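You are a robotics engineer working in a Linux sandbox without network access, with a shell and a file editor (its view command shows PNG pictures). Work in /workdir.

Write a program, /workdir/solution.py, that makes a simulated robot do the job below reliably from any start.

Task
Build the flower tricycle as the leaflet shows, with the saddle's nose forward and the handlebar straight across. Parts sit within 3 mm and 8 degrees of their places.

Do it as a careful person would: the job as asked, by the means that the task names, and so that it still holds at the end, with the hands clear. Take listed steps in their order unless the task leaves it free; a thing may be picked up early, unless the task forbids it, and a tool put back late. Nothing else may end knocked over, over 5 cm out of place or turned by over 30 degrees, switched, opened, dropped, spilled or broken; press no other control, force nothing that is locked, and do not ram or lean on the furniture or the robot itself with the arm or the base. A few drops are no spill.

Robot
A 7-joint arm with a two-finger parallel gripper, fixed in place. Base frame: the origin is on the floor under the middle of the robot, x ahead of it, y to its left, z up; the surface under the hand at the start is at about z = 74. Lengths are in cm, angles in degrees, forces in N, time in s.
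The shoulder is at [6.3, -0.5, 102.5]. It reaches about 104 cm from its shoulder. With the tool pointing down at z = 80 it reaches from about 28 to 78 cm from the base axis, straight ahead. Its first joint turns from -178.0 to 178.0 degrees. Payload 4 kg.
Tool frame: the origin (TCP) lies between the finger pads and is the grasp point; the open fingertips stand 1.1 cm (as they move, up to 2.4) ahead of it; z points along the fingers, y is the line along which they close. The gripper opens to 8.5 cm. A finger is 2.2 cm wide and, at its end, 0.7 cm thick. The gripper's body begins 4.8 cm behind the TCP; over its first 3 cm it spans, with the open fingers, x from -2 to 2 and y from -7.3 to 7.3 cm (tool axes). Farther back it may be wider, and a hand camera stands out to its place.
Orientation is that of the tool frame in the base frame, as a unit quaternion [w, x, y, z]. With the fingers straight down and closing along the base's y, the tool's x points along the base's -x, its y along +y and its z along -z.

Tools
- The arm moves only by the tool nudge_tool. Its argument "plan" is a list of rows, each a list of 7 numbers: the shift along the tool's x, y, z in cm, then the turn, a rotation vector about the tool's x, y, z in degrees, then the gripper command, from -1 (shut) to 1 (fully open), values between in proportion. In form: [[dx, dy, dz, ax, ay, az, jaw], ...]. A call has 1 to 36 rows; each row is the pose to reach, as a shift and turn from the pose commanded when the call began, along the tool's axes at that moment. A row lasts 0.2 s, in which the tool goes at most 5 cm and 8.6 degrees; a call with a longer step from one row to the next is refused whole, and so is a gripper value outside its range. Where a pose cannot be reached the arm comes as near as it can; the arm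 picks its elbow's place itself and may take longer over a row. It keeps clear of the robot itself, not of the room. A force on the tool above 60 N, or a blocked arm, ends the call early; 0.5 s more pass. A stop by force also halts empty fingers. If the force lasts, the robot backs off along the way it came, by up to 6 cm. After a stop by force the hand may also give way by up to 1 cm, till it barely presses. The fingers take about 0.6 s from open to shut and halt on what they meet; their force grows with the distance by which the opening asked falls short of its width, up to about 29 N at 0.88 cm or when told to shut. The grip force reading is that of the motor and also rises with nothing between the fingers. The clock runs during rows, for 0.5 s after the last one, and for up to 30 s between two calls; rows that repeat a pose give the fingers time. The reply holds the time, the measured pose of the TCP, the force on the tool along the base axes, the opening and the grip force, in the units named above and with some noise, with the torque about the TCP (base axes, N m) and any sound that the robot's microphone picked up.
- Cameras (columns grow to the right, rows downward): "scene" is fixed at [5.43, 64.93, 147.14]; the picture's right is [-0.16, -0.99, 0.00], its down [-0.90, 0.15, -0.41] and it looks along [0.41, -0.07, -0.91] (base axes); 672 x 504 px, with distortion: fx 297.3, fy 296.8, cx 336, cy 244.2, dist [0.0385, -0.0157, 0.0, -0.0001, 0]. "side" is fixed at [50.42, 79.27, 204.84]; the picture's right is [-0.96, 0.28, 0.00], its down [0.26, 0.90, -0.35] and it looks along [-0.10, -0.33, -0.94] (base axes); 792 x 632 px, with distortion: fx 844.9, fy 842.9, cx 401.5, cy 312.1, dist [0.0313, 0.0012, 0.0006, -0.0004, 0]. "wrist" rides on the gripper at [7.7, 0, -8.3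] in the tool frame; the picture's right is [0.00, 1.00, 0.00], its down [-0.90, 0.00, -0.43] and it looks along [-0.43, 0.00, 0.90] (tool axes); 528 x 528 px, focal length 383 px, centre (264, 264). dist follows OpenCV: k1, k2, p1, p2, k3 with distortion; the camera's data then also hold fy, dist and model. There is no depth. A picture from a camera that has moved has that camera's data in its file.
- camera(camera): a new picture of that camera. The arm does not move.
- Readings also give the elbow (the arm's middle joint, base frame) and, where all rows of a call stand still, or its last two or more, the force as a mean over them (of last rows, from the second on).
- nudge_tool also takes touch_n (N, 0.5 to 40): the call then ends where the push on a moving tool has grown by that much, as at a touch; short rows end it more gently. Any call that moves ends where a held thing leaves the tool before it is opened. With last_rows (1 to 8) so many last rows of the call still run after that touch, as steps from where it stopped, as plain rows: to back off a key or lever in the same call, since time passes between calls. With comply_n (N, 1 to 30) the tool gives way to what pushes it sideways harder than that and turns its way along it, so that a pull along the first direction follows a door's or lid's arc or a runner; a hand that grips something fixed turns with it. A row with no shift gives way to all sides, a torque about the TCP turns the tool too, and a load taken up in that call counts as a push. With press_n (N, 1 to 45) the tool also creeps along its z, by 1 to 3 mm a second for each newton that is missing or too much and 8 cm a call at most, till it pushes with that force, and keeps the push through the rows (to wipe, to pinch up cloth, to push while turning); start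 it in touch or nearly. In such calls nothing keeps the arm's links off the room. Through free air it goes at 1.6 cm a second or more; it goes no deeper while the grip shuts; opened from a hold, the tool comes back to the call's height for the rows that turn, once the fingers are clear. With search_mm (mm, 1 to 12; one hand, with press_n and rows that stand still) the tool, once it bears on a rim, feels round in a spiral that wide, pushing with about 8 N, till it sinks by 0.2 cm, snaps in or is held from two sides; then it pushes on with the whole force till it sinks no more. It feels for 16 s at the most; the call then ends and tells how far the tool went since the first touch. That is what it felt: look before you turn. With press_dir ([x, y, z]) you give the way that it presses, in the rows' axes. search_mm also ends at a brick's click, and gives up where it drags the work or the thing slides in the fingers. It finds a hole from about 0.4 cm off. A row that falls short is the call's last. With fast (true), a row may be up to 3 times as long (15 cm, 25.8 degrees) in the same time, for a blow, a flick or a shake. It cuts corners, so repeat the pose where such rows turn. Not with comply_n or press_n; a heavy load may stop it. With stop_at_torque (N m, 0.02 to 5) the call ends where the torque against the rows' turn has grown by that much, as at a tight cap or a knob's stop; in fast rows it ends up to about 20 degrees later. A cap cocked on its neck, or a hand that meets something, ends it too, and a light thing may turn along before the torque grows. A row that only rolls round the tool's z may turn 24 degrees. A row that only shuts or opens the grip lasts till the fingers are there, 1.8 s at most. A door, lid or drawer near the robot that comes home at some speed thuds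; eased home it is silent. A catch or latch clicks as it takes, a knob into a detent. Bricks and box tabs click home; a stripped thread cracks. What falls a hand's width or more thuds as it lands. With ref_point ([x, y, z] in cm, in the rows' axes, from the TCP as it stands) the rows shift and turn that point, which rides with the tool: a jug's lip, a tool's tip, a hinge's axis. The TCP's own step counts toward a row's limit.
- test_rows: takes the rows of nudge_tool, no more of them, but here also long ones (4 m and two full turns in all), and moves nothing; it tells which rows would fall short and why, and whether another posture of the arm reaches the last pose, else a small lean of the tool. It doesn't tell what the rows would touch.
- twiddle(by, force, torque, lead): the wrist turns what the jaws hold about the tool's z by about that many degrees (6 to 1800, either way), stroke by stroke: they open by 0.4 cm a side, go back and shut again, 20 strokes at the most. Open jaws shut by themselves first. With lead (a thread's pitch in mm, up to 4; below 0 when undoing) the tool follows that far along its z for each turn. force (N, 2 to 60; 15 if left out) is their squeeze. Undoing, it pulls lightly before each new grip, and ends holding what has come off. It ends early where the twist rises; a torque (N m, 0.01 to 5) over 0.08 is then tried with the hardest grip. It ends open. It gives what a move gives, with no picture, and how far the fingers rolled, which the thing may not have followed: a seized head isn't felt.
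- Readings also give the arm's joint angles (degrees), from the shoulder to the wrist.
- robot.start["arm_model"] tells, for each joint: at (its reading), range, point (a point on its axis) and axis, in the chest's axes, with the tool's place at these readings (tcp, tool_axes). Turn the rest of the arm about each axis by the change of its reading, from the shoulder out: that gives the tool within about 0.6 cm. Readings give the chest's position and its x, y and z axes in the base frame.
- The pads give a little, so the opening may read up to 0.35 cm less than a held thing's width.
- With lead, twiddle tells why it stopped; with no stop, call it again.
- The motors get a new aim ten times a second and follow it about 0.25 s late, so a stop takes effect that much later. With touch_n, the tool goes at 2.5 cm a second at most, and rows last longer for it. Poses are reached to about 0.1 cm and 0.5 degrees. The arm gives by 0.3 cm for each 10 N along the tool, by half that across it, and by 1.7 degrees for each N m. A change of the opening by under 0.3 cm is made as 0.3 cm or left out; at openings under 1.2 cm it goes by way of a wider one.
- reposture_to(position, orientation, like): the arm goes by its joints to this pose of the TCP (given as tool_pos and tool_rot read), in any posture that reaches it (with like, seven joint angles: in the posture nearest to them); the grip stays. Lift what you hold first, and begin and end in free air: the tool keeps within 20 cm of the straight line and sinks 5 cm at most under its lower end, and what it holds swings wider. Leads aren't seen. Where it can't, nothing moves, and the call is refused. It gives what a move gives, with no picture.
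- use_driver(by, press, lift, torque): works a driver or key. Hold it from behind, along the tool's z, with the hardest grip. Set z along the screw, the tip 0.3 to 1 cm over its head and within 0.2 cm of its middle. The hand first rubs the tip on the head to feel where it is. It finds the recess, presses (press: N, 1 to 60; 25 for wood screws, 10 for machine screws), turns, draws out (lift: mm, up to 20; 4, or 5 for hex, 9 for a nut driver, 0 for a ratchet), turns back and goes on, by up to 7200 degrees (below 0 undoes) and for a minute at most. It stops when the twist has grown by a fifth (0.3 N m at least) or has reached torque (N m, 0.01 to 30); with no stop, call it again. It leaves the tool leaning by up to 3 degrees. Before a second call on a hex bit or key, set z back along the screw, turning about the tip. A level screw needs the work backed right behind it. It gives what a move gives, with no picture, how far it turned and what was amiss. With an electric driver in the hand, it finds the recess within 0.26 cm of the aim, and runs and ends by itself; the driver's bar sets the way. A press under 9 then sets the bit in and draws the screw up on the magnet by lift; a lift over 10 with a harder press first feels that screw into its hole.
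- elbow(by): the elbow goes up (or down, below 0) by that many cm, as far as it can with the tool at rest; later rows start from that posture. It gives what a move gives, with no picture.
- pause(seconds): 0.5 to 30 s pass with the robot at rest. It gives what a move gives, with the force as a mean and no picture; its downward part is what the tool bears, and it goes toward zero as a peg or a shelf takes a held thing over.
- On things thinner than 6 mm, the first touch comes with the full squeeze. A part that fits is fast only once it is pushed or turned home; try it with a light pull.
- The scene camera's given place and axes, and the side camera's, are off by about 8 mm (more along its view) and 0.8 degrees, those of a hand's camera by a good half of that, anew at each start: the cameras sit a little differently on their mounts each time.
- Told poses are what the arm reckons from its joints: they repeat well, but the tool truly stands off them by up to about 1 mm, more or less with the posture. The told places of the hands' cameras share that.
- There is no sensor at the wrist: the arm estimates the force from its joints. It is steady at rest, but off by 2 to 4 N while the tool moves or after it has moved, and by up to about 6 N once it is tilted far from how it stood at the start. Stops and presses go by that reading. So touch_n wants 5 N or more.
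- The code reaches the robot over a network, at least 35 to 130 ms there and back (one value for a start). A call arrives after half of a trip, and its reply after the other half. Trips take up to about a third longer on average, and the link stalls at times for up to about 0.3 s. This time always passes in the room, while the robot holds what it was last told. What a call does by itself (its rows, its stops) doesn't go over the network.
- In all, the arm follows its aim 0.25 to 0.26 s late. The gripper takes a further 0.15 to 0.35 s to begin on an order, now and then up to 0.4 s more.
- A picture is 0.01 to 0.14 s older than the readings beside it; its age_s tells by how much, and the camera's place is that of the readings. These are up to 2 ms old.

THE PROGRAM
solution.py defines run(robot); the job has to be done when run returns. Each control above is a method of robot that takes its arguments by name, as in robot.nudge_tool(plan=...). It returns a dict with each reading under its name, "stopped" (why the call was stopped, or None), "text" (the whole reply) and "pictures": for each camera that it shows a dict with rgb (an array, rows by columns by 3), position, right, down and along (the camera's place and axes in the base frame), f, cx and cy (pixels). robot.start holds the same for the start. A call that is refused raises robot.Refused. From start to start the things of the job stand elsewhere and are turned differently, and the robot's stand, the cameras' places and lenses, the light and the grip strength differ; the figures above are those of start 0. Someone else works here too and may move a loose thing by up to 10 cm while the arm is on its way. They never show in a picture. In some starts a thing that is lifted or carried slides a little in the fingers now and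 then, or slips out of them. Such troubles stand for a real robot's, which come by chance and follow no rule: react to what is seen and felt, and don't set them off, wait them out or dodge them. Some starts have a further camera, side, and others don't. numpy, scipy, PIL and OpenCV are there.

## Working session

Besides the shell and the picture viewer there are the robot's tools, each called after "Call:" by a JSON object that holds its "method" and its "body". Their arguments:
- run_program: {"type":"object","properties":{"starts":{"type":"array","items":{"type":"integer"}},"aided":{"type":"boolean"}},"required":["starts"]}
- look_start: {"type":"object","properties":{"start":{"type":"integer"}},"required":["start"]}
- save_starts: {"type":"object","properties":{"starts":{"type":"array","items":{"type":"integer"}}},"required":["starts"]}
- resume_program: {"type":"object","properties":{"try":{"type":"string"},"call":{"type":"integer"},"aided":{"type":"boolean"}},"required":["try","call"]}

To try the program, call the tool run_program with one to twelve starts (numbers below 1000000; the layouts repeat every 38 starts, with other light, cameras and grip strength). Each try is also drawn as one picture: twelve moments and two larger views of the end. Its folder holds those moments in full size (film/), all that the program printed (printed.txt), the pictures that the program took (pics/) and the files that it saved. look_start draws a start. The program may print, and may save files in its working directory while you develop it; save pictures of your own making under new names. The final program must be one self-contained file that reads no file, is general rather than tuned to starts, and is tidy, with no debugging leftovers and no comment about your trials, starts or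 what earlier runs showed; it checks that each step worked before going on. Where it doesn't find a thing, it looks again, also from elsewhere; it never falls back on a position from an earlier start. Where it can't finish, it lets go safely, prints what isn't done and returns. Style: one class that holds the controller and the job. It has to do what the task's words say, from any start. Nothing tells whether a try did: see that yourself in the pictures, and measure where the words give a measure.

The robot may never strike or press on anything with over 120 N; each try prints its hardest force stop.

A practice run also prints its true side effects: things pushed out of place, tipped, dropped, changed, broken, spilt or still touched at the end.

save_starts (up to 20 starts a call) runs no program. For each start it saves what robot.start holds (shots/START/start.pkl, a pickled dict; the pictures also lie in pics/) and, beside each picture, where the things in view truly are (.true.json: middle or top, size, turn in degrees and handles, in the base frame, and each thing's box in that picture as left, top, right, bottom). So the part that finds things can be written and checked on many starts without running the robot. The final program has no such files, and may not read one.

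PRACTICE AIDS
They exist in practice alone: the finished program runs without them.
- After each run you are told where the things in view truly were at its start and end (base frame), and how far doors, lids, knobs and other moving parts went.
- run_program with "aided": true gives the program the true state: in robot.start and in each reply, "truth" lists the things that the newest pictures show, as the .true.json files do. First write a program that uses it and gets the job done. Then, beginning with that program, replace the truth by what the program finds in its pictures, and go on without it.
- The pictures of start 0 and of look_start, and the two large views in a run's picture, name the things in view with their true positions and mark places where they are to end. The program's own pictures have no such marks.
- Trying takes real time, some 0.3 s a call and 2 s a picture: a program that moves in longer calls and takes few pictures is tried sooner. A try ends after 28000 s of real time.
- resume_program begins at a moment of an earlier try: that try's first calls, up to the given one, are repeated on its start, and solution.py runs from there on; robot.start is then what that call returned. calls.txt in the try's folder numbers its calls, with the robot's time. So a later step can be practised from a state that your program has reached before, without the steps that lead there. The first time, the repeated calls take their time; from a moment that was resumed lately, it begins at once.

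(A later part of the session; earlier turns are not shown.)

```bash
cd /workdir && cat dev/geo.py dev/kin.py
```

```text
import functools
import itertools
import math
from types import SimpleNamespace

import cv2
import numpy as np
from scipy.optimize import least_squares
from scipy.spatial import ConvexHull, cKDTree
from scipy.spatial.transform import Rotation

X, Y, Z = np.eye(3)


# ---------------------------------------------------------------- poses (4 x 4, cm and degrees)

def unit(v):
    v = np.asarray(v, float)
    return v / np.maximum(np.linalg.norm(v, axis=-1, keepdims=True), 1e-12)


def turn(vector):
    """The rotation matrix of a rotation vector."""
    return cv2.Rodrigues(np.radians(np.asarray(vector, float)))[0]


def turn_of(matrix):
    """The rotation vector of a rotation matrix."""
    return np.degrees(Rotation.from_matrix(matrix[:3, :3]).as_rotvec())


def pose(position=(0, 0, 0), rotation=None):
    out = np.eye(4)
    out[:3, 3] = position
    if rotation is not None:
        out[:3, :3] = rotation if np.ndim(rotation) == 2 else turn(rotation)
    return out


def inverse(T):
    return pose(-T[:3, :3].T @ T[:3, 3], T[:3, :3].T)


def apply(T, points):
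    return np.asarray(points, float) @ T[:3, :3].T + T[:3, 3]


def shifted(T, by):
    return pose(T[:3, 3] + by, T[:3, :3])


def axes_from(z, x_hint):
    z = unit(z)
    x = unit(np.asarray(x_hint, float) - z * np.dot(z, x_hint))
    return np.column_stack([x, np.cross(z, x), z])


def heading(degrees):
    return np.array([math.cos(math.radians(degrees)), math.sin(math.radians(degrees)), 0.0])


def bearing(v):
    return math.degrees(math.atan2(v[1], v[0]))


def angle(a, b):
    return math.degrees(math.acos(np.clip(np.dot(unit(a), unit(b)), -1, 1)))


def gap(A, B):
    """The distance and the angle between two poses."""
    cosine = (np.trace(A[:3, :3].T @ B[:3, :3]) - 1) / 2
    return np.linalg.norm(A[:3, 3] - B[:3, 3]), math.degrees(math.acos(np.clip(cosine, -1, 1)))


def between(A, B, share):
    return pose(A[:3, 3] + share * (B[:3, 3] - A[:3, 3]), A[:3, :3] @ turn(share * turn_of(inverse(A) @ B)))


# ---------------------------------------------------------------- shapes made of convex pieces

def loft(rings, colour, drawn=True):
    """A convex piece through a stack of rings: its faces, and its edges with the faces beside them."""
    rings = np.asarray(rings, float)
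    after = np.roll(rings, -1, 1)
    count = rings.shape[1]
    side = unit(np.cross(after[1:] - rings[:-1], rings[1:] - after[:-1]))
    caps = [unit(np.cross(rings[k], after[k]).sum(0)) for k in (0, -1)]
    normals = np.concatenate([np.tile(caps[0], (1, count, 1)), side, np.tile(caps[1], (1, count, 1))])
    anchors = np.concatenate([rings[:1], rings])
    normals *= np.sign(((anchors - rings.mean((0, 1))) * normals).sum(-1))[..., None]
    edges = np.concatenate([
        np.stack([rings, after, normals[:-1], normals[1:]], 2).reshape(-1, 4, 3),
        np.stack([rings[:-1], rings[1:], np.roll(normals[1:-1], 1, 1), normals[1:-1]], 2).reshape(-1, 4, 3)])
    planes = np.concatenate([normals, (normals * anchors).sum(-1, keepdims=True)], -1)
    planes = np.vstack([planes[0, :1], planes[1:-1].reshape(-1, 4), planes[-1, :1]])
    hubs = [np.tile(rings[k].mean(0), (1, count, 1)) for k in (0, -1)]
    closed = np.concatenate([hubs[0], rings, hubs[1]])
    onward = np.roll(closed, -1, 1)
    quads = np.stack([closed[:-1], onward[:-1], closed[1:], onward[1:], normals], 2).reshape(-1, 5, 3)
    return SimpleNamespace(edges=edges if drawn else edges[:0], planes=planes, quads=quads, colour=colour,
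                           crease=((edges[:, 2] * edges[:, 3]).sum(1) < 0.6)[:len(edges) * drawn])


def circle(count):
    angles = np.arange(count) * 2 * np.pi / count
    return np.column_stack([np.cos(angles), np.sin(angles), np.zeros(count)])


def lathe(profile, colour, at=(0, 0, 0), axis=Z, count=20, drawn=True):
    """A turned piece; the profile lists (place along the axis, radius)."""
    T = pose(at, axes_from(axis, X if abs(unit(axis)[0]) < 0.9 else Y))
    swell = 2 / (1 + math.cos(math.pi / count))
    return loft([apply(T, circle(count) * r * swell + h * Z) for h, r in profile], colour, drawn)


def rod(a, b, radius, colour, count=16):
    along = np.subtract(b, a)
    return lathe([(0, radius), (np.linalg.norm(along), radius)], colour, a, along, count)


def slab(outline, low, high, colour, drawn=True):
    return loft([[(x, y, z) for x, y in outline] for z in (low, high)], colour, drawn)


def box(xs, ys, zs, colour, drawn=True):
    return slab([(xs[0], ys[0]), (xs[1], ys[0]), (xs[1], ys[1]), (xs[0], ys[1])], *zs, colour, drawn)


def rounded(half_x, half_y, radius, steps=6):
    """The outline of a rectangle with round corners."""
    return [np.array([sx * (half_x - radius), sy * (half_y - radius)]) + radius * heading(90 * (k + s / steps))[:2]
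            for k, (sx, sy) in enumerate([(1, 1), (-1, 1), (-1, -1), (1, -1)]) for s in range(steps + 1)]


def hole(at, axis, radius, colour='hole', count=16):
    """The rim of a hole: edges that lie on a surface, with no body."""
    T = pose(at, axes_from(axis, X if abs(unit(axis)[0]) < 0.9 else Y))
    rim = apply(T, circle(count) * radius)
    normal = np.tile(T[:3, 2], (count, 1))
    return SimpleNamespace(edges=np.stack([rim, np.roll(rim, -1, 0), normal, normal], 1), planes=np.zeros((0, 4)),
                           quads=np.zeros((0, 5, 3)), colour=colour, crease=np.ones(count, bool))


def shape(pieces):
    """Joins pieces to one rigid shape."""
    solids = [p for p in pieces if len(p.planes)]
    corners = np.vstack([p.quads[:, :4].reshape(-1, 3) for p in solids])
    middle = (corners.min(0) + corners.max(0)) / 2
    return SimpleNamespace(
        pieces=pieces, corners=np.unique(corners.round(3), axis=0), middle=middle,
        radius=np.linalg.norm(corners - middle, axis=1).max(),
        edges=np.concatenate([p.edges for p in pieces]), crease=np.concatenate([p.crease for p in pieces]),
        edge_colours=np.array([p.colour for p in pieces for _ in p.edges]),
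        centres=np.vstack([np.tile(p.edges[:, :2].sum((0, 1)) / max(2 * len(p.edges), 1), (len(p.edges), 1)) for p in pieces]),
        planes=np.vstack([p.planes for p in solids]).astype(np.float32),
        firsts=np.cumsum([0] + [len(p.planes) for p in solids[:-1]]))


def hidden(body, points, eye, skin=0.03):
    """Which points the shape hides from the eye (all in the shape's frame)."""
    out = np.zeros(len(points), bool)
    rays = unit(points - eye)
    to_middle = body.middle - eye
    near = to_middle @ to_middle - (rays @ to_middle) ** 2 < body.radius ** 2
    if near.any():
        normals, offsets = body.planes[:, :3], body.planes[:, 3] - np.float32(skin)
        slope = (points[near] - eye).astype(np.float32) @ normals.T
        slope[slope == 0] = 1e-9
        meet = (offsets - normals @ eye.astype(np.float32)) / slope
        enter = np.maximum.reduceat(np.where(slope < 0, meet, 0), body.firsts, axis=1)
        leave = np.minimum.reduceat(np.where(slope > 0, meet, 1), body.firsts, axis=1)
        out[near] = (np.maximum(enter, 0) < np.minimum(leave, 1)).any(1)
    return out


def outline_of(body, eye, step):
    """Evenly spaced points on the edges that the eye sees.

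    Gives for each its edge, whether it lies on a piece's outline, its place, and the way across the edge."""
    a, b, left, right = body.edges.transpose(1, 0, 2)
    faces = (left * (eye - a)).sum(1) > 0, (right * (eye - a)).sum(1) > 0
    outer = faces[0] != faces[1]
    shown = np.flatnonzero(outer | (body.crease & faces[0]))
    lengths = np.linalg.norm(np.cross(unit(eye - a[shown]), unit(eye - b[shown])), axis=1) / step
    ends = np.cumsum(lengths)
    marks = np.arange(0.5, lengths.sum())
    which = np.minimum(np.searchsorted(ends, marks), len(ends) - 1)
    edge = shown[which]
    points = b[edge] + ((ends[which] - marks) / lengths[which])[:, None] * (a[edge] - b[edge])
    across = unit(np.cross(b[edge] - a[edge], points - eye))
    across *= np.where((across * (points - body.centres[edge])).sum(1, keepdims=True) < 0, -1, 1)
    seen = ~hidden(body, points, eye)
    return edge[seen], outer[edge][seen], points[seen], across[seen]


def sample(image, pixels):
    pixels = np.asarray(pixels, np.float32)
    return cv2.remap(image, pixels[..., 0], pixels[..., 1], cv2.INTER_LINEAR, borderMode=cv2.BORDER_REPLICATE)


def inside(view, pixels, border=3):
    return ((pixels > border) & (pixels < np.array(view.rgb.shape[1::-1]) - 1 - border)).all(-1)


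# ---------------------------------------------------------------- the arm

MAST, MAST_HEAD = np.array([-7.0, 17.0]), np.array([-5.0, 17.0, 150.0])  # the pole on the robot's own stand


def mast_room(shoulder, elbows, wrist):
    """How much room the arm's links have beside the mast and its head, for each elbow."""
    shares = np.linspace(0, 1, 6)[:, None, None]
    links = np.concatenate([shoulder + shares * (elbows - shoulder), wrist + shares * (elbows - wrist)])
    return np.minimum(np.linalg.norm(links[..., :2] - MAST, axis=-1) - 10, np.linalg.norm(links - MAST_HEAD, axis=-1) - 15).min(0)


def euler_zyz(M):
    """Both sets of angles (a, b, c) with M = Rz(a) Ry(b) Rz(c)."""
    one = np.degrees(np.stack([np.arctan2(M[..., 1, 2], M[..., 0, 2]), np.arccos(np.clip(M[..., 2, 2], -1, 1)),
                               np.arctan2(M[..., 2, 1], -M[..., 2, 0])], -1))
    return one, (one * [1, -1, 1] + [360, 180, 360]) % 360 - 180


def arm_of(start):
    """Shoulder, link lengths and joint ranges, from the model that the robot gives."""
    model = start['arm_model']
    points = np.array(model['point']) @ np.array(start['chest axes']) + start['chest position']
    tcp = np.array(model['tcp']) @ np.array(start['chest axes']) + start['chest position']
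    shoulder = np.array([*points[0, :2], points[1, 2]])
    return SimpleNamespace(shoulder=shoulder, upper=np.linalg.norm(points[3] - points[1]),
                           fore=np.linalg.norm(points[5] - points[3]), hand=np.linalg.norm(tcp - points[5]),
                           limits=np.array(model['range']))


def postures(arm, T, swivels):
    """Joint angles [swivel, wrist branch, joint], elbows and wrist for a tool pose; None out of reach."""
    wrist = T[:3, 3] - arm.hand * T[:3, 2]
    reach = np.linalg.norm(wrist - arm.shoulder)
    if not 20 < reach < arm.upper + arm.fore - 0.3:
        return None
    line = (wrist - arm.shoulder) / reach
    along = (arm.upper ** 2 - arm.fore ** 2 + reach ** 2) / (2 * reach)
    up = unit(Z - line * line[2])
    swing = np.radians(swivels)[:, None]
    out = up * np.cos(swing) + np.cross(line, up) * np.sin(swing)
    elbows = arm.shoulder + along * line + math.sqrt(arm.upper ** 2 - along ** 2) * out
    upper, fore = (elbows - arm.shoulder) / arm.upper, (wrist - elbows) / arm.fore
    hinge = unit(np.cross(upper, fore))
    first, second = euler_zyz(np.stack([np.cross(hinge, upper), hinge, upper], -1))
    shoulder = np.where(np.abs(first[:, 2:]) < 110, first, second) * [1, 1, -1]
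    bend = np.degrees(np.arccos((upper * fore).sum(1, keepdims=True)))
    rest = np.stack([np.cross(hinge, fore), hinge, fore], 1) @ T[:3, :3] * [-1, -1, 1]
    joints = np.stack([np.hstack([shoulder, bend, w * [-1, 1, -1]]) for w in euler_zyz(rest)], 1)
    return joints, elbows, wrist


def best_posture(arm, path):
    """The easiest posture in which the arm can follow the poses: (cost, joint angles at each pose), or None."""
    swivels = np.arange(-60.0, 61, 10)
    found = [postures(arm, T, swivels) for T in path]
    if any(f is None for f in found):
        return None
    q = np.array([f[0] for f in found])
    room = np.minimum(q - arm.limits[:, 0], arm.limits[:, 1] - q).min(0)
    cost = (np.abs(swivels)[:, None] / 30) ** 2 + (np.maximum(0, 1 - room / [25, 20, 25, 20, 35, 15, 25]) ** 2).sum(-1) * 5
    cost += np.maximum(0, 1 - np.abs(q[..., 5]).min(0) / 25) ** 2 * 4 + (np.abs(q[..., 4]).max(0) / 120) ** 2
    cost += np.maximum(0, 1 - q[..., 3].min(0) / 35) ** 2 * 6
    if len(path) > 1:
        leap = np.abs(np.diff(q, axis=0))[..., 3:].max((0, 3))
        cost += np.where(leap > 70, np.inf, (leap / 50) ** 2)
    beside = np.min([mast_room(arm.shoulder, f[1], f[2]) for f in found], 0)
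    cost += np.where(beside < 0, np.inf, np.maximum(0, 1 - beside / 4) ** 2 * 3)[:, None]
    cost[room.min(-1) < 4] = np.inf
    cost[np.array([f[1][:, 2] for f in found]).min(0) < arm.shoulder[2] + 3] = np.inf
    k = np.unravel_index(cost.argmin(), cost.shape)
    return (cost[k], q[:, k[0], k[1]]) if np.isfinite(cost[k]) else None


def tool_at(arm, joints):
    """The tool's pose and the elbow's place for these joint angles."""
    q = np.asarray(joints, float)
    upper = turn(Z * q[0]) @ turn(Y * q[1]) @ turn(-Z * q[2])
    fore = upper @ turn(Y * q[3])
    hand = fore @ turn(-Z * q[4]) @ turn(Y * q[5]) @ turn(-Z * q[6])
    elbow = arm.shoulder + arm.upper * upper[:, 2]
    return pose(elbow + arm.fore * fore[:, 2] + arm.hand * hand[:, 2], hand * [-1, -1, 1]), elbow


def tool_of(reading):
    w, x, y, z = reading['tool_rot']
    return pose(reading['tool_pos'], Rotation.from_quat([x, y, z, w]).as_matrix())


def fingertip(opening):
    """How far the fingertips stand ahead of the TCP; the fingers swing on links."""
    return math.sqrt(5.75 ** 2 - (opening / 2 - 0.55) ** 2) - 3.3


FINGER_BOXES = 10


@functools.lru_cache(256)
def hand_boxes(narrow, wide):
    """Boxes [low, high] in the tool frame that hold the hand while it opens from narrow to wide; fingers first."""
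    tip, root = fingertip(narrow), fingertip(wide)
    inner, outer = narrow / 2, wide / 2
    finger = [[(-1.1, inner, root - 3.75), (1.1, outer + 0.7, tip)],
              [(-0.9, inner + 0.7, root - 3.75), (0.9, outer + 1.35, tip - 0.6)],
              [(-1.5, inner, root - 4.4), (1.5, outer + 1.8, tip - 3.7)],
              [(-2.0, max(inner - 1.5, 0), root - 5.8), (2.0, outer + 3.3, tip - 4.3)],
              [(-2.0, max(inner - 3.0, 0), -9.6), (2.0, min(outer + 6.2, 7.4), tip - 5.7)]]
    mirrored = [[(a[0], -b[1], a[2]), (b[0], -a[1], b[2])] for a, b in finger]
    body = [[(-2, -3, -8), (2, 3, -4.7)], [(-4.2, -4.2, -26), (4.2, 4.2, -7.8)], [(-7, -7, -36), (7, 7, -26)],
            [(-6, -2.2, -12), (-3, 2.2, -7.8)], [(3, -1.8, -12.5), (10, 1.8, -7.5)], [(3, -4.9, -17), (8.8, 4.9, -13.8)]]
    return np.array(finger + mirrored + body)


def corners_of(boxes):
    picks = np.array([[(k >> axis) & 1 for axis in range(3)] for k in range(8)])
    return np.where(picks, boxes[:, 1:], boxes[:, :1]).reshape(-1, 3)
```

```bash
cd /workdir && cat dev/models.py dev/plan.py
```

```text
# ---------------------------------------------------------------- the kit (each part's z is along its peg or axis)

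def peg(length, radius, tip, colour, drawn=True):
    return lathe([(-length, tip), (-length + 1.9 * (radius - tip), radius), (0, radius)], colour, drawn=drawn)


def knob(low, high, radius, below, above, colour, **placing):
    """A cylinder with rounded edges."""
    return lathe([(low, radius - below), (low + 0.3 * below, radius - 0.3 * below), (low + below, radius),
                  (high - above, radius), (high - 0.3 * above, radius - 0.3 * above), (high, radius - above)],
                 colour, **placing)


REAR, FRONT, SEAT, HEAD = (-8.81, 0, 6.13), (8.72, 0, 6.02), (-2.0, 0, 10.8), (2.8, 0, 13.0)
BOARD, PLATFORM, PEG_Y, PIN_Y, HUB_Y, EYE_Y = 1.4, 7.9, 1.95, 7.61, 5.47, 2.6
SPINS = [pose(rotation=Z * spin) for spin in range(0, 360, 15)]
HOLDER_TOP, BLOCK_TOP, RACK_PITCH, RACK_AXIS, REST_AXIS = 3.4, 2.42, 6.5, 5.1, 2.1


def frame_pieces():
    rear, front = np.array(REAR), np.array(FRONT)
    fork = np.array([HEAD[0], 0, 9.26])
    pieces = [slab(rounded(13.97, 6.75, 2.15), 0, BOARD, 'walnut'),
              lathe([(-8.6, 0.33), (-8.2, 0.5), (8.2, 0.5), (8.6, 0.33)], 'wood', rear, Y),
              rod(rear - 3.86 * Y, rear + 3.86 * Y, 0.77, 'gold'), rod((REAR[0], 0, BOARD), rear, 0.5, 'gold'),
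              box((REAR[0] - 2, REAR[0] + 2), (-3.5, 3.5), (PLATFORM - 0.3, PLATFORM), 'pale'),
              rod((SEAT[0], 0, BOARD), SEAT, 0.68, 'gold'), hole(SEAT, Z, 0.365),
              rod((HEAD[0], 0, 8.7), HEAD, 0.68, 'gold'), hole(HEAD, Z, 0.365),
              rod(rear, (SEAT[0], 0, 6.2), 0.5, 'gold'), rod((SEAT[0], 0, 6.2), (HEAD[0], 0, 9.64), 0.5, 'gold'),
              rod(fork - 2.6 * Y, fork + 2.6 * Y, 0.47, 'gold'),
              rod(front - 1.7 * Y, front - EYE_Y * Y, 1.12, 'gold', 24),
              rod(front + 1.7 * Y, front + 3.15 * Y, 1.12, 'gold', 24)]
    for side in (-1, 1):
        stud = np.array([REAR[0], side * PEG_Y, PLATFORM])
        pieces += [rod(stud, stud + Z, 0.32, 'wood'), hole(rear + [0, side * PIN_Y, 0.48], Z, 0.2),
                   rod(fork + side * 2.155 * Y, front + [-0.7, side * 2.155, 0.4], 0.395, 'gold'),
                   box(FRONT[0] + side * 2.81 + np.array([-0.45, 0.45]), (-1.36, 1.36), (BOARD, 2.0), 'walnut')]
    return pieces


def saddle_pieces():
    def outline(inset):
        arcs = [((1.9, 0.28), 0.27, 0, 71.5), ((-1.115, 0.68), 0.845, 71.5, 180),
                ((-1.115, -0.68), 0.845, 180, 288.5), ((1.9, -0.28), 0.27, 288.5, 360)]
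        return [np.array(centre) + (radius - inset) * heading(a)[:2]
                for centre, radius, first, last in arcs for a in np.linspace(first, last, 5)]
    seat = [[(*p, z) for p in outline(inset)] for z, inset in [(0.65, 0.13), (0.78, 0), (1.62, 0), (1.76, 0.13)]]
    return [peg(2.0, 0.346, 0.22, 'wood'), lathe([(0, 0.605), (0.65, 0.605)], 'gold'), loft(seat, 'black')]


def wheel_pieces():
    rim = lathe([(-0.69, 4.38), (-0.57, 4.49), (0.57, 4.49), (0.69, 4.38)], 'brown', count=48)
    faces = [lathe([(0.6, 3.76), (0.73, 3.76)], 'white', axis=side * Z, count=32) for side in (-1, 1)]
    return [rim, *faces, lathe([(-1.59, 1.0), (1.59, 1.0)], 'wood'), hole(1.59 * Z, Z, 0.56), hole(-1.59 * Z, -Z, 0.56)]


def rack_pieces():
    pieces = [box((-4.5, 4.5), (-9, 9), (0, 0.6), 'wood')]
    for k in (-1, 0, 1):
        pieces += [box((-3.3, 3.3), k * RACK_PITCH + side * np.array([0.78, 1.3]), (0.6, 2.0), 'wood', False)
                   for side in (-1, 1)]
    return pieces


def rest_pieces():
    """The axle's rest; the axle lies along x with the inner face of its head at x = 1.15."""
    pieces = [box((-4, 4), (-2, 2), (0, 0.3), 'wood'), box((1.8, 2.5), (-1.6, 1.6), (0.3, 1.1), 'wood', False),
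              box((-2.95, -2.25), (-1.6, 1.6), (0.3, 1.6), 'wood', False)]
    return pieces + [box((x, x + 0.6), (side * 0.55, side * 1.05), (0.3, 2.2), 'wood', False)
                     for x in (-0.05, -3.55) for side in (-1, 1)]


def leaflet_pieces():
    """The leaflet leans back along its y."""
    sheet = [[(-21, y, z), (21, y, z), (21, y + 0.2, z), (-21, y + 0.2, z)] for y, z in [(-9.65, 0), (3.8, 26.5)]]
    prop = [[(-15, a, z), (15, a, z), (15, b, z), (-15, b, z)] for a, b, z in [(-8, 9.65, 0), (0.5, 1.0, 19)]]
    return [loft(sheet, 'print'), loft(prop, 'white', False)]


def finger_shape(opening):
    """What the hand's camera sees of the fingers."""
    return shape([box(*b.T, 'black', False) for b in hand_boxes(opening, opening)[:FINGER_BOXES]])


def strip_shape(opening):
    """The light strips on the edges of the finger pads, on which the hand's camera is checked."""
    tip = fingertip(opening)
    return shape([box((1.1, 1.11), side * (opening / 2 + np.array([0.19, 0.7])), (tip - 3.76, tip - 0.33), 'any')
                  for side in (-1, 1)])


def surface_of(body, spacing):
    """Points spread over the outside of a shape, with their normals and colours; each stands for spacing squared."""
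    chance = np.random.default_rng(0)
    points, normals, colours = [], [], []
    for piece in body.pieces:
        if not len(piece.quads):
            continue
        a, b, c, d, normal = piece.quads.transpose(1, 0, 2)
        ends = np.cumsum(np.linalg.norm(np.cross(d - a, c - b), axis=1) / 2) / spacing ** 2
        k = np.searchsorted(ends, np.arange(0.5, ends[-1]))
        order = np.arange(len(k))[:, None] + chance.integers(1000)
        u, v = order * 0.7548777 % 1, order * 0.5698403 % 1
        first, second = (np.linalg.norm(e[k], axis=1, keepdims=True) + 1e-6 for e in (b - a, d - c))
        v = (np.sqrt(first ** 2 + v * (second ** 2 - first ** 2) + 1e-12) - first + 1e-6 * v) / (second - first + 1e-6)
        v = np.clip(np.where(np.abs(second - first) < 1e-3, order * 0.5698403 % 1, v), 0, 1)
        points.append((a[k] + u * (b - a)[k]) * (1 - v) + (c[k] + u * (d - c)[k]) * v)
        normals.append(normal[k])
        colours += [piece.colour] * len(k)
    points, normals = np.vstack(points), np.vstack(normals)
    depth = np.maximum.reduceat((points + 0.01 * normals) @ body.planes[:, :3].T - body.planes[:, 3], body.firsts, axis=1)
    outside = depth.min(1) > 0
    return SimpleNamespace(points=points[outside], normals=normals[outside], colours=np.array(colours)[outside],
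                           area=spacing ** 2)


def rest_pose(body, up, height=None, yaws=range(0, 360, 15), handy=False):
    """A way to lie on a level top at z = 0: the direction in the shape that points up, and its origin's height.

    Where the shape's z isn't upright, its peg points along x. Parts are put aside only in handy rests."""
    up = unit(up)
    rotation = axes_from(up, -Z if abs(up[2]) < 0.99 else X).T
    lowest = (body.corners @ up).min()
    return SimpleNamespace(pose=pose(Z * (-lowest if height is None else height), rotation), up=up, yaws=yaws, handy=handy)


def leaning(way, degrees):
    return np.asarray(way) * math.sin(math.radians(degrees)) + Z * math.cos(math.radians(degrees))


def flat_grip(middle, closing, width, across, sizes, cost=0.0):
    """A grip on two opposite faces; the patch is what the pads should cover, across and along them."""
    grid = np.linspace(-1, 1, 5)
    patch = [a * sizes[0] * np.asarray(across) + b * sizes[1] * np.cross(closing, across) for a in grid for b in grid]
    return SimpleNamespace(middle=np.array(middle, float), closing=np.array(closing, float), width=width,
                           patch=np.array(patch), cost=cost)


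def rod_grips(middle, axis, width, half_length, cost=0.0):
    """The grips from all sides on a round piece."""
    return [flat_grip(middle, turn(axis * spin) @ X, width, axis, (half_length, 0), cost) for spin in range(0, 180, 15)]


def describe_handling(kit):
    """Adds the key colours and their area, the rests, the grips, and the turns that leave each part the same."""
    half, once, side = range(0, 180, 15), [0], heading(71.5)
    flanks = [-side, -side * [1, -1, 1]]
    spins, halves = SPINS, SPINS[::12]
    handling = {
        'leaflet': (['print'], 500, [dict(up=Z)], [], []),
        'frame': (['walnut'], 250, [dict(up=Z)],
                  [flat_grip(np.subtract(top, 1.3 * Z), Y, 1.36, Z, (1.0, 0), k) for k, top in enumerate((SEAT, HEAD))], []),
        'block': (['wood'], 250, [dict(up=Z, yaws=half)], [], []),
        'rack': (['wood'], 70, [dict(up=Z, yaws=half)], [], []),
        'rest': (['wood'], 16, [dict(up=Z)], [], []),
        'wheel': (['brown', 'white'], 20,
                  [dict(up=X, height=RACK_AXIS, yaws=half), dict(up=X, yaws=half, handy=True), dict(up=Z, yaws=once),
                   dict(up=leaning(X, 15), yaws=range(0, 360, 30))],
                  [flat_grip(3.25 * heading(a), Z, 1.46, heading(a), (0.9, 0.8)) for a in range(0, 360, 15)]
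                  + [g for z in (-1.2, 1.2) for g in rod_grips(z * Z, Z, 2.0, 0.35, 4)],
                  [flip @ spin for flip in (np.eye(4), pose(rotation=X * 180)) for spin in spins]),
        'pin': (['red'], 2.5,
                [dict(up=X, handy=True), dict(up=Z, height=BLOCK_TOP, yaws=once), dict(up=Z, yaws=once),
                 dict(up=-Z, yaws=once)],
                [*rod_grips(1.55 * Z, Z, 1.58, 0.43), flat_grip(0.3 * Z, Z, 3.99, X, (0.15, 0.15), 4)], spins),
        'axle': (['blue'], 3.4, [dict(up=X, height=REST_AXIS), dict(up=leaning(X, 83), handy=True), dict(up=-Z, yaws=once)],
                 rod_grips(1.05 * Z, Z, 1.99, 0.5), spins),
        'holder': (['moss', 'gold'], 26,
                   [dict(up=Z, yaws=half, handy=True), dict(up=X), dict(up=-Z, yaws=half)],
                   [flat_grip(2.3 * Z, X, 3.86, Y, (0.8, 0.9)), flat_grip(1.1 * Z, X, 3.86, Y, (0.8, 0.9), 1),
                    flat_grip(1.7 * Z, Y, 7.7, X, (0.1, 1.0), 4)], halves),
        'rose': (['rose', 'stem'], 9.5,
                 [dict(up=Z, yaws=once), dict(up=Z, height=BLOCK_TOP, yaws=once), dict(up=-Z, yaws=once),
                  dict(up=leaning(X, 64), handy=True), dict(up=leaning(X, 85), handy=True)],
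                 rod_grips(1.5 * Z, Z, 3.5, 0.55), spins),
        'saddle': (['black'], 6.5,
                   [dict(up=Z, height=BLOCK_TOP), dict(up=-Z), dict(up=X, handy=True), dict(up=-X)]
                   + [dict(up=leaning(flank, tilt), handy=tilt == 90) for flank in flanks for tilt in (90, 72)],
                   [flat_grip((0.105, 0, 1.2), X, 4.13, Y, (0.28, 0.42)),
                    flat_grip((-1.115, 0, 1.2), Y, 3.05, X, (0, 0.42), 1),
                    *[flat_grip((0.12, k * 0.29, 1.2), heading(-k * 17.7), 4.28, Z, (0.42, 0), 1.5) for k in (-1, 1)],
                    *[flat_grip((*at, 1.2), Z, 1.11, X, (0.3, 0.3), 3) for at in [(1.5, 0), (-1.2, 1), (-1.2, -1)]]],
                   [np.eye(4)]),
        'handlebar': (['gold'], 9,
                      [dict(up=Z, height=BLOCK_TOP, yaws=half), dict(up=X, handy=True)],
                      [flat_grip(3.1 * Z, X, 1.18, Y, (0.8, 0.5)), *rod_grips(1.4 * Z, Z, 1.19, 0.8, 3)], halves)}
    for kind, (keys, area, rests, grips, alike) in handling.items():
        body = kit[kind]
        body.keys, body.key_area, body.grips, body.alike = keys, area, grips, alike or [np.eye(4)]
        body.is_part, body.round = bool(alike), len(alike) > 2
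        body.rests = [rest_pose(body, **rest) for rest in rests]


def make_kit():
    caps = [knob(3.16, 4.38, 0.72, 0.1, 0.25, 'white', at=3.39 * Z, axis=side * Y) for side in (-1, 1)]
    kit = {
        'frame': frame_pieces(), 'wheel': wheel_pieces(), 'saddle': saddle_pieces(), 'rack': rack_pieces(),
        'rest': rest_pieces(), 'leaflet': leaflet_pieces(),
        'pin': [peg(1.7, 0.175, 0.06, 'brass'), lathe([(0, 0.405), (0.71, 0.405)], 'red'),
                knob(0.71, 2.29, 0.79, 0.41, 0.31, 'red')],
        'axle': [peg(5.2, 0.503, 0.27, 'wood'), knob(0, 1.87, 0.995, 0.4, 0.3, 'blue')],
        'rose': [peg(2.0, 0.335, 0.19, 'stem'), lathe([(0, 0.6), (0.4, 1.12)], 'stem'),
                 lathe([(0.4, 1.05), (0.6, 1.3), (0.95, 1.57), (1.99, 1.78), (2.4, 0.85)], 'rose')],
        'holder': [slab(rounded(1.93, 3.85, 1.88), 0, HOLDER_TOP - 0.05, 'gold'),
                   slab(rounded(1.75, 3.68, 1.72), HOLDER_TOP - 0.1, HOLDER_TOP, 'moss', False),
                   hole((0, PEG_Y, HOLDER_TOP), Z, 0.38), hole((0, -PEG_Y, HOLDER_TOP), Z, 0.38)],
        'handlebar': [peg(2.0, 0.346, 0.22, 'wood'), rod((0, 0, 0), 3.39 * Z, 0.595, 'gold'),
                      rod((0, -3.16, 3.39), (0, 3.16, 3.39), 0.585, 'gold'), *caps],
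        'block': [box((-10, 10), (-7, 7), (0, BLOCK_TOP), 'wood')]}
    kit = {kind: shape(pieces) for kind, pieces in kit.items()}
    for body in kit.values():
        body.skin = surface_of(body, body.radius / 14)
        body.cloud = np.vstack([surface_of(body, max(0.3, body.radius / 30)).points, body.corners])
    describe_handling(kit)
    return kit


def make_slot(name, kind, place, axis, way, stroke, host='frame'):
    """A part's seat on its host, the way that it goes in, and how far."""
    return SimpleNamespace(name=name, kind=kind, seat=pose(place, axes_from(axis, X)), way=np.array(way, float),
                           stroke=stroke, host=host, part=None)


def make_steps():
    """The leaflet's steps in their order."""
    rear, front, sides = np.array(REAR), np.array(FRONT), (('left', 1), ('right', -1))
    return [*[make_slot(f'{name} rear wheel', 'wheel', rear + side * HUB_Y * Y, Y, -side * Y, 4.7) for name, side in sides],
            *[make_slot(f'{name} linchpin', 'pin', rear + [0, side * PIN_Y, 0.5], Z, -Z, 1.7) for name, side in sides],
            make_slot('front wheel', 'wheel', (FRONT[0], 0, BOARD + 4.49), Y, -Z, 2.3),
            make_slot('front axle', 'axle', front - EYE_Y * Y, -Y, Y, 5.2),
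            make_slot('flower holder', 'holder', (REAR[0], 0, PLATFORM), Z, -Z, 1.0),
            *[make_slot(f'{name} rose', 'rose', (0, side * PEG_Y, HOLDER_TOP), Z, -Z, 2.0, 'holder') for name, side in sides],
            make_slot('saddle', 'saddle', SEAT, Z, -Z, 2.0), make_slot('handlebar', 'handlebar', HEAD, Z, -Z, 2.0)]


# ---------------------------------------------------------------- grasps

STAND = [(16, z) for z in range(72, 93, 2)] + [(12, 94), (9, 97)]  # radii and heights of the robot's own stand
SPARE = 1.1  # how much wider than the part the jaws stand as they go round it


def levelled(body, T):
    """For a round part, the same pose spun about its axis so that its y is level."""
    if not body.round or abs(T[2, 2]) > 0.99:
        return T
    return pose(T[:3, 3], axes_from(T[:3, 2], Z))


@functools.cache
def hand_corners(width):
    corners = corners_of(hand_boxes(width, min(width + SPARE, 8.5)))
    corners = corners[ConvexHull(corners).vertices]
    return np.column_stack([corners, np.ones(len(corners))])


def height_of(tools, width):
    """The height of the hand's lowest point, for tool poses [..., 4, 4]."""
    return (tools[..., 2, :] @ hand_corners(width).T).min(-1)


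def tilt_cost(tools, width, table):
    """The cost of the hand's tilt, more where the camera gets low; endless where the hand would touch the table."""
    tilt = np.degrees(np.arccos(np.clip(-tools[..., 2, 2], -1, 1)))
    cost = (tilt / 45) ** 2 + (np.maximum(0, -tools[..., 2, 0] - 0.55) / 0.2) ** 2
    return np.where((height_of(tools, width) > table + 0.1) & (tilt < 96), cost, np.inf)


def grasps_of(body, T, table):
    """The ways to take a part that lies at T: [(cost, tool pose in the part's frame, width)], cheapest first."""
    found = []
    down = -T[2, :3]
    for grip in body.grips:
        if abs(grip.closing @ down) > 0.6:
            continue
        steepest = unit(down - grip.closing * (grip.closing @ down))
        tip = fingertip(grip.width)
        for closing, swing in itertools.product((grip.closing, -grip.closing), np.arange(-75, 76, 7.5)):
            along = turn(closing * swing) @ steepest
            axes = np.column_stack([np.cross(closing, along), closing, along])
            offsets = np.array([(x, 0, depth - tip) for x in (0, -0.3, 0.3, -0.6, 0.6) for depth in (0.35, 0.7, 1.1)])
            tools = np.tile(pose(rotation=axes), (len(offsets), 1, 1))
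            tools[:, :3, 3] = grip.middle + offsets @ axes.T
            offsets[:, 2] -= np.maximum(table + 0.22 - height_of(T @ tools, grip.width), 0) / (along @ down)
            tools[:, :3, 3] = grip.middle + offsets @ axes.T
            patch = grip.patch @ axes - offsets[:, None]
            inset = np.minimum(1.1 - np.abs(patch[..., 0]), tip - patch[..., 2])
            covered = np.clip(inset / 0.4 + 0.2, 0, 1).mean(1)
            costs = grip.cost + 6 * (1 - covered) + 0.6 * np.abs(offsets[:, 0]) + tilt_cost(T @ tools, grip.width, table)
            found += [(costs[k], tools[k], grip.width) for k in np.unique(offsets.round(2), True, axis=0)[1]
                      if covered[k] > 0.3 and np.isfinite(costs[k])]
    return sorted(found, key=lambda f: f[0])


def swept(boxes, by):
    """Boxes that hold these ones all along a shift."""
    return boxes + np.array([np.minimum(by, 0), np.maximum(by, 0)])


def room_for(boxes, T, cloud):
    """The distance from each of the hand's boxes to the cloud, as far as it is under 2.5 cm."""
    local = T[:3, :3].T @ cloud.T - (T[:3, 3] @ T[:3, :3])[:, None]
    distances = []
    for group in (boxes[:FINGER_BOXES], boxes[FINGER_BOXES:]):
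        near = ((local > group[:, 0].min(0)[:, None] - 2.5) & (local < group[:, 1].max(0)[:, None] + 2.5)).all(0)
        points = local[:, near]
        outside = np.maximum(np.maximum(group[:, 0, :, None] - points, points - group[:, 1, :, None]), 0)
        distances.append(np.sqrt((outside ** 2).sum(1).min(1, initial=2.5 ** 2)))
    return np.concatenate(distances)


def crowding(cloud, placings):
    """The cost of how close the hand comes to the cloud in these (boxes, pose) pairs; the fingers may come closest."""
    cost = 0.0
    for boxes, T in placings:
        distances = room_for(boxes, T, cloud)
        fingers, body = distances[:FINGER_BOXES].min() - 0.12, distances[FINGER_BOXES:].min() - 0.5
        if min(fingers, body) < 0:
            return np.inf
        cost = max(cost, 5 * max(0, 1 - min(fingers, body) / 0.6) ** 2 + 1 - body / 2)
    return cost


def add_up(cost, more_costs, limit):
    """The sum of the costs, worked out only as long as it stays under the limit."""
    while cost < limit and (more := next(more_costs, None)) is not None:
        cost += more
    return cost


def key_of(numbers):
    return (numbers * 20).round().astype(int).tobytes()


def nearest_alike(body, T, near):
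    """Of the poses in which a part looks as at T, the one turned least from near."""
    best = min((T @ same for same in body.alike), key=lambda A: gap(A, near)[1])
    return pose(best[:3, 3], axes_from(best[:3, 2], near[:3, 0])) if body.round else best
```

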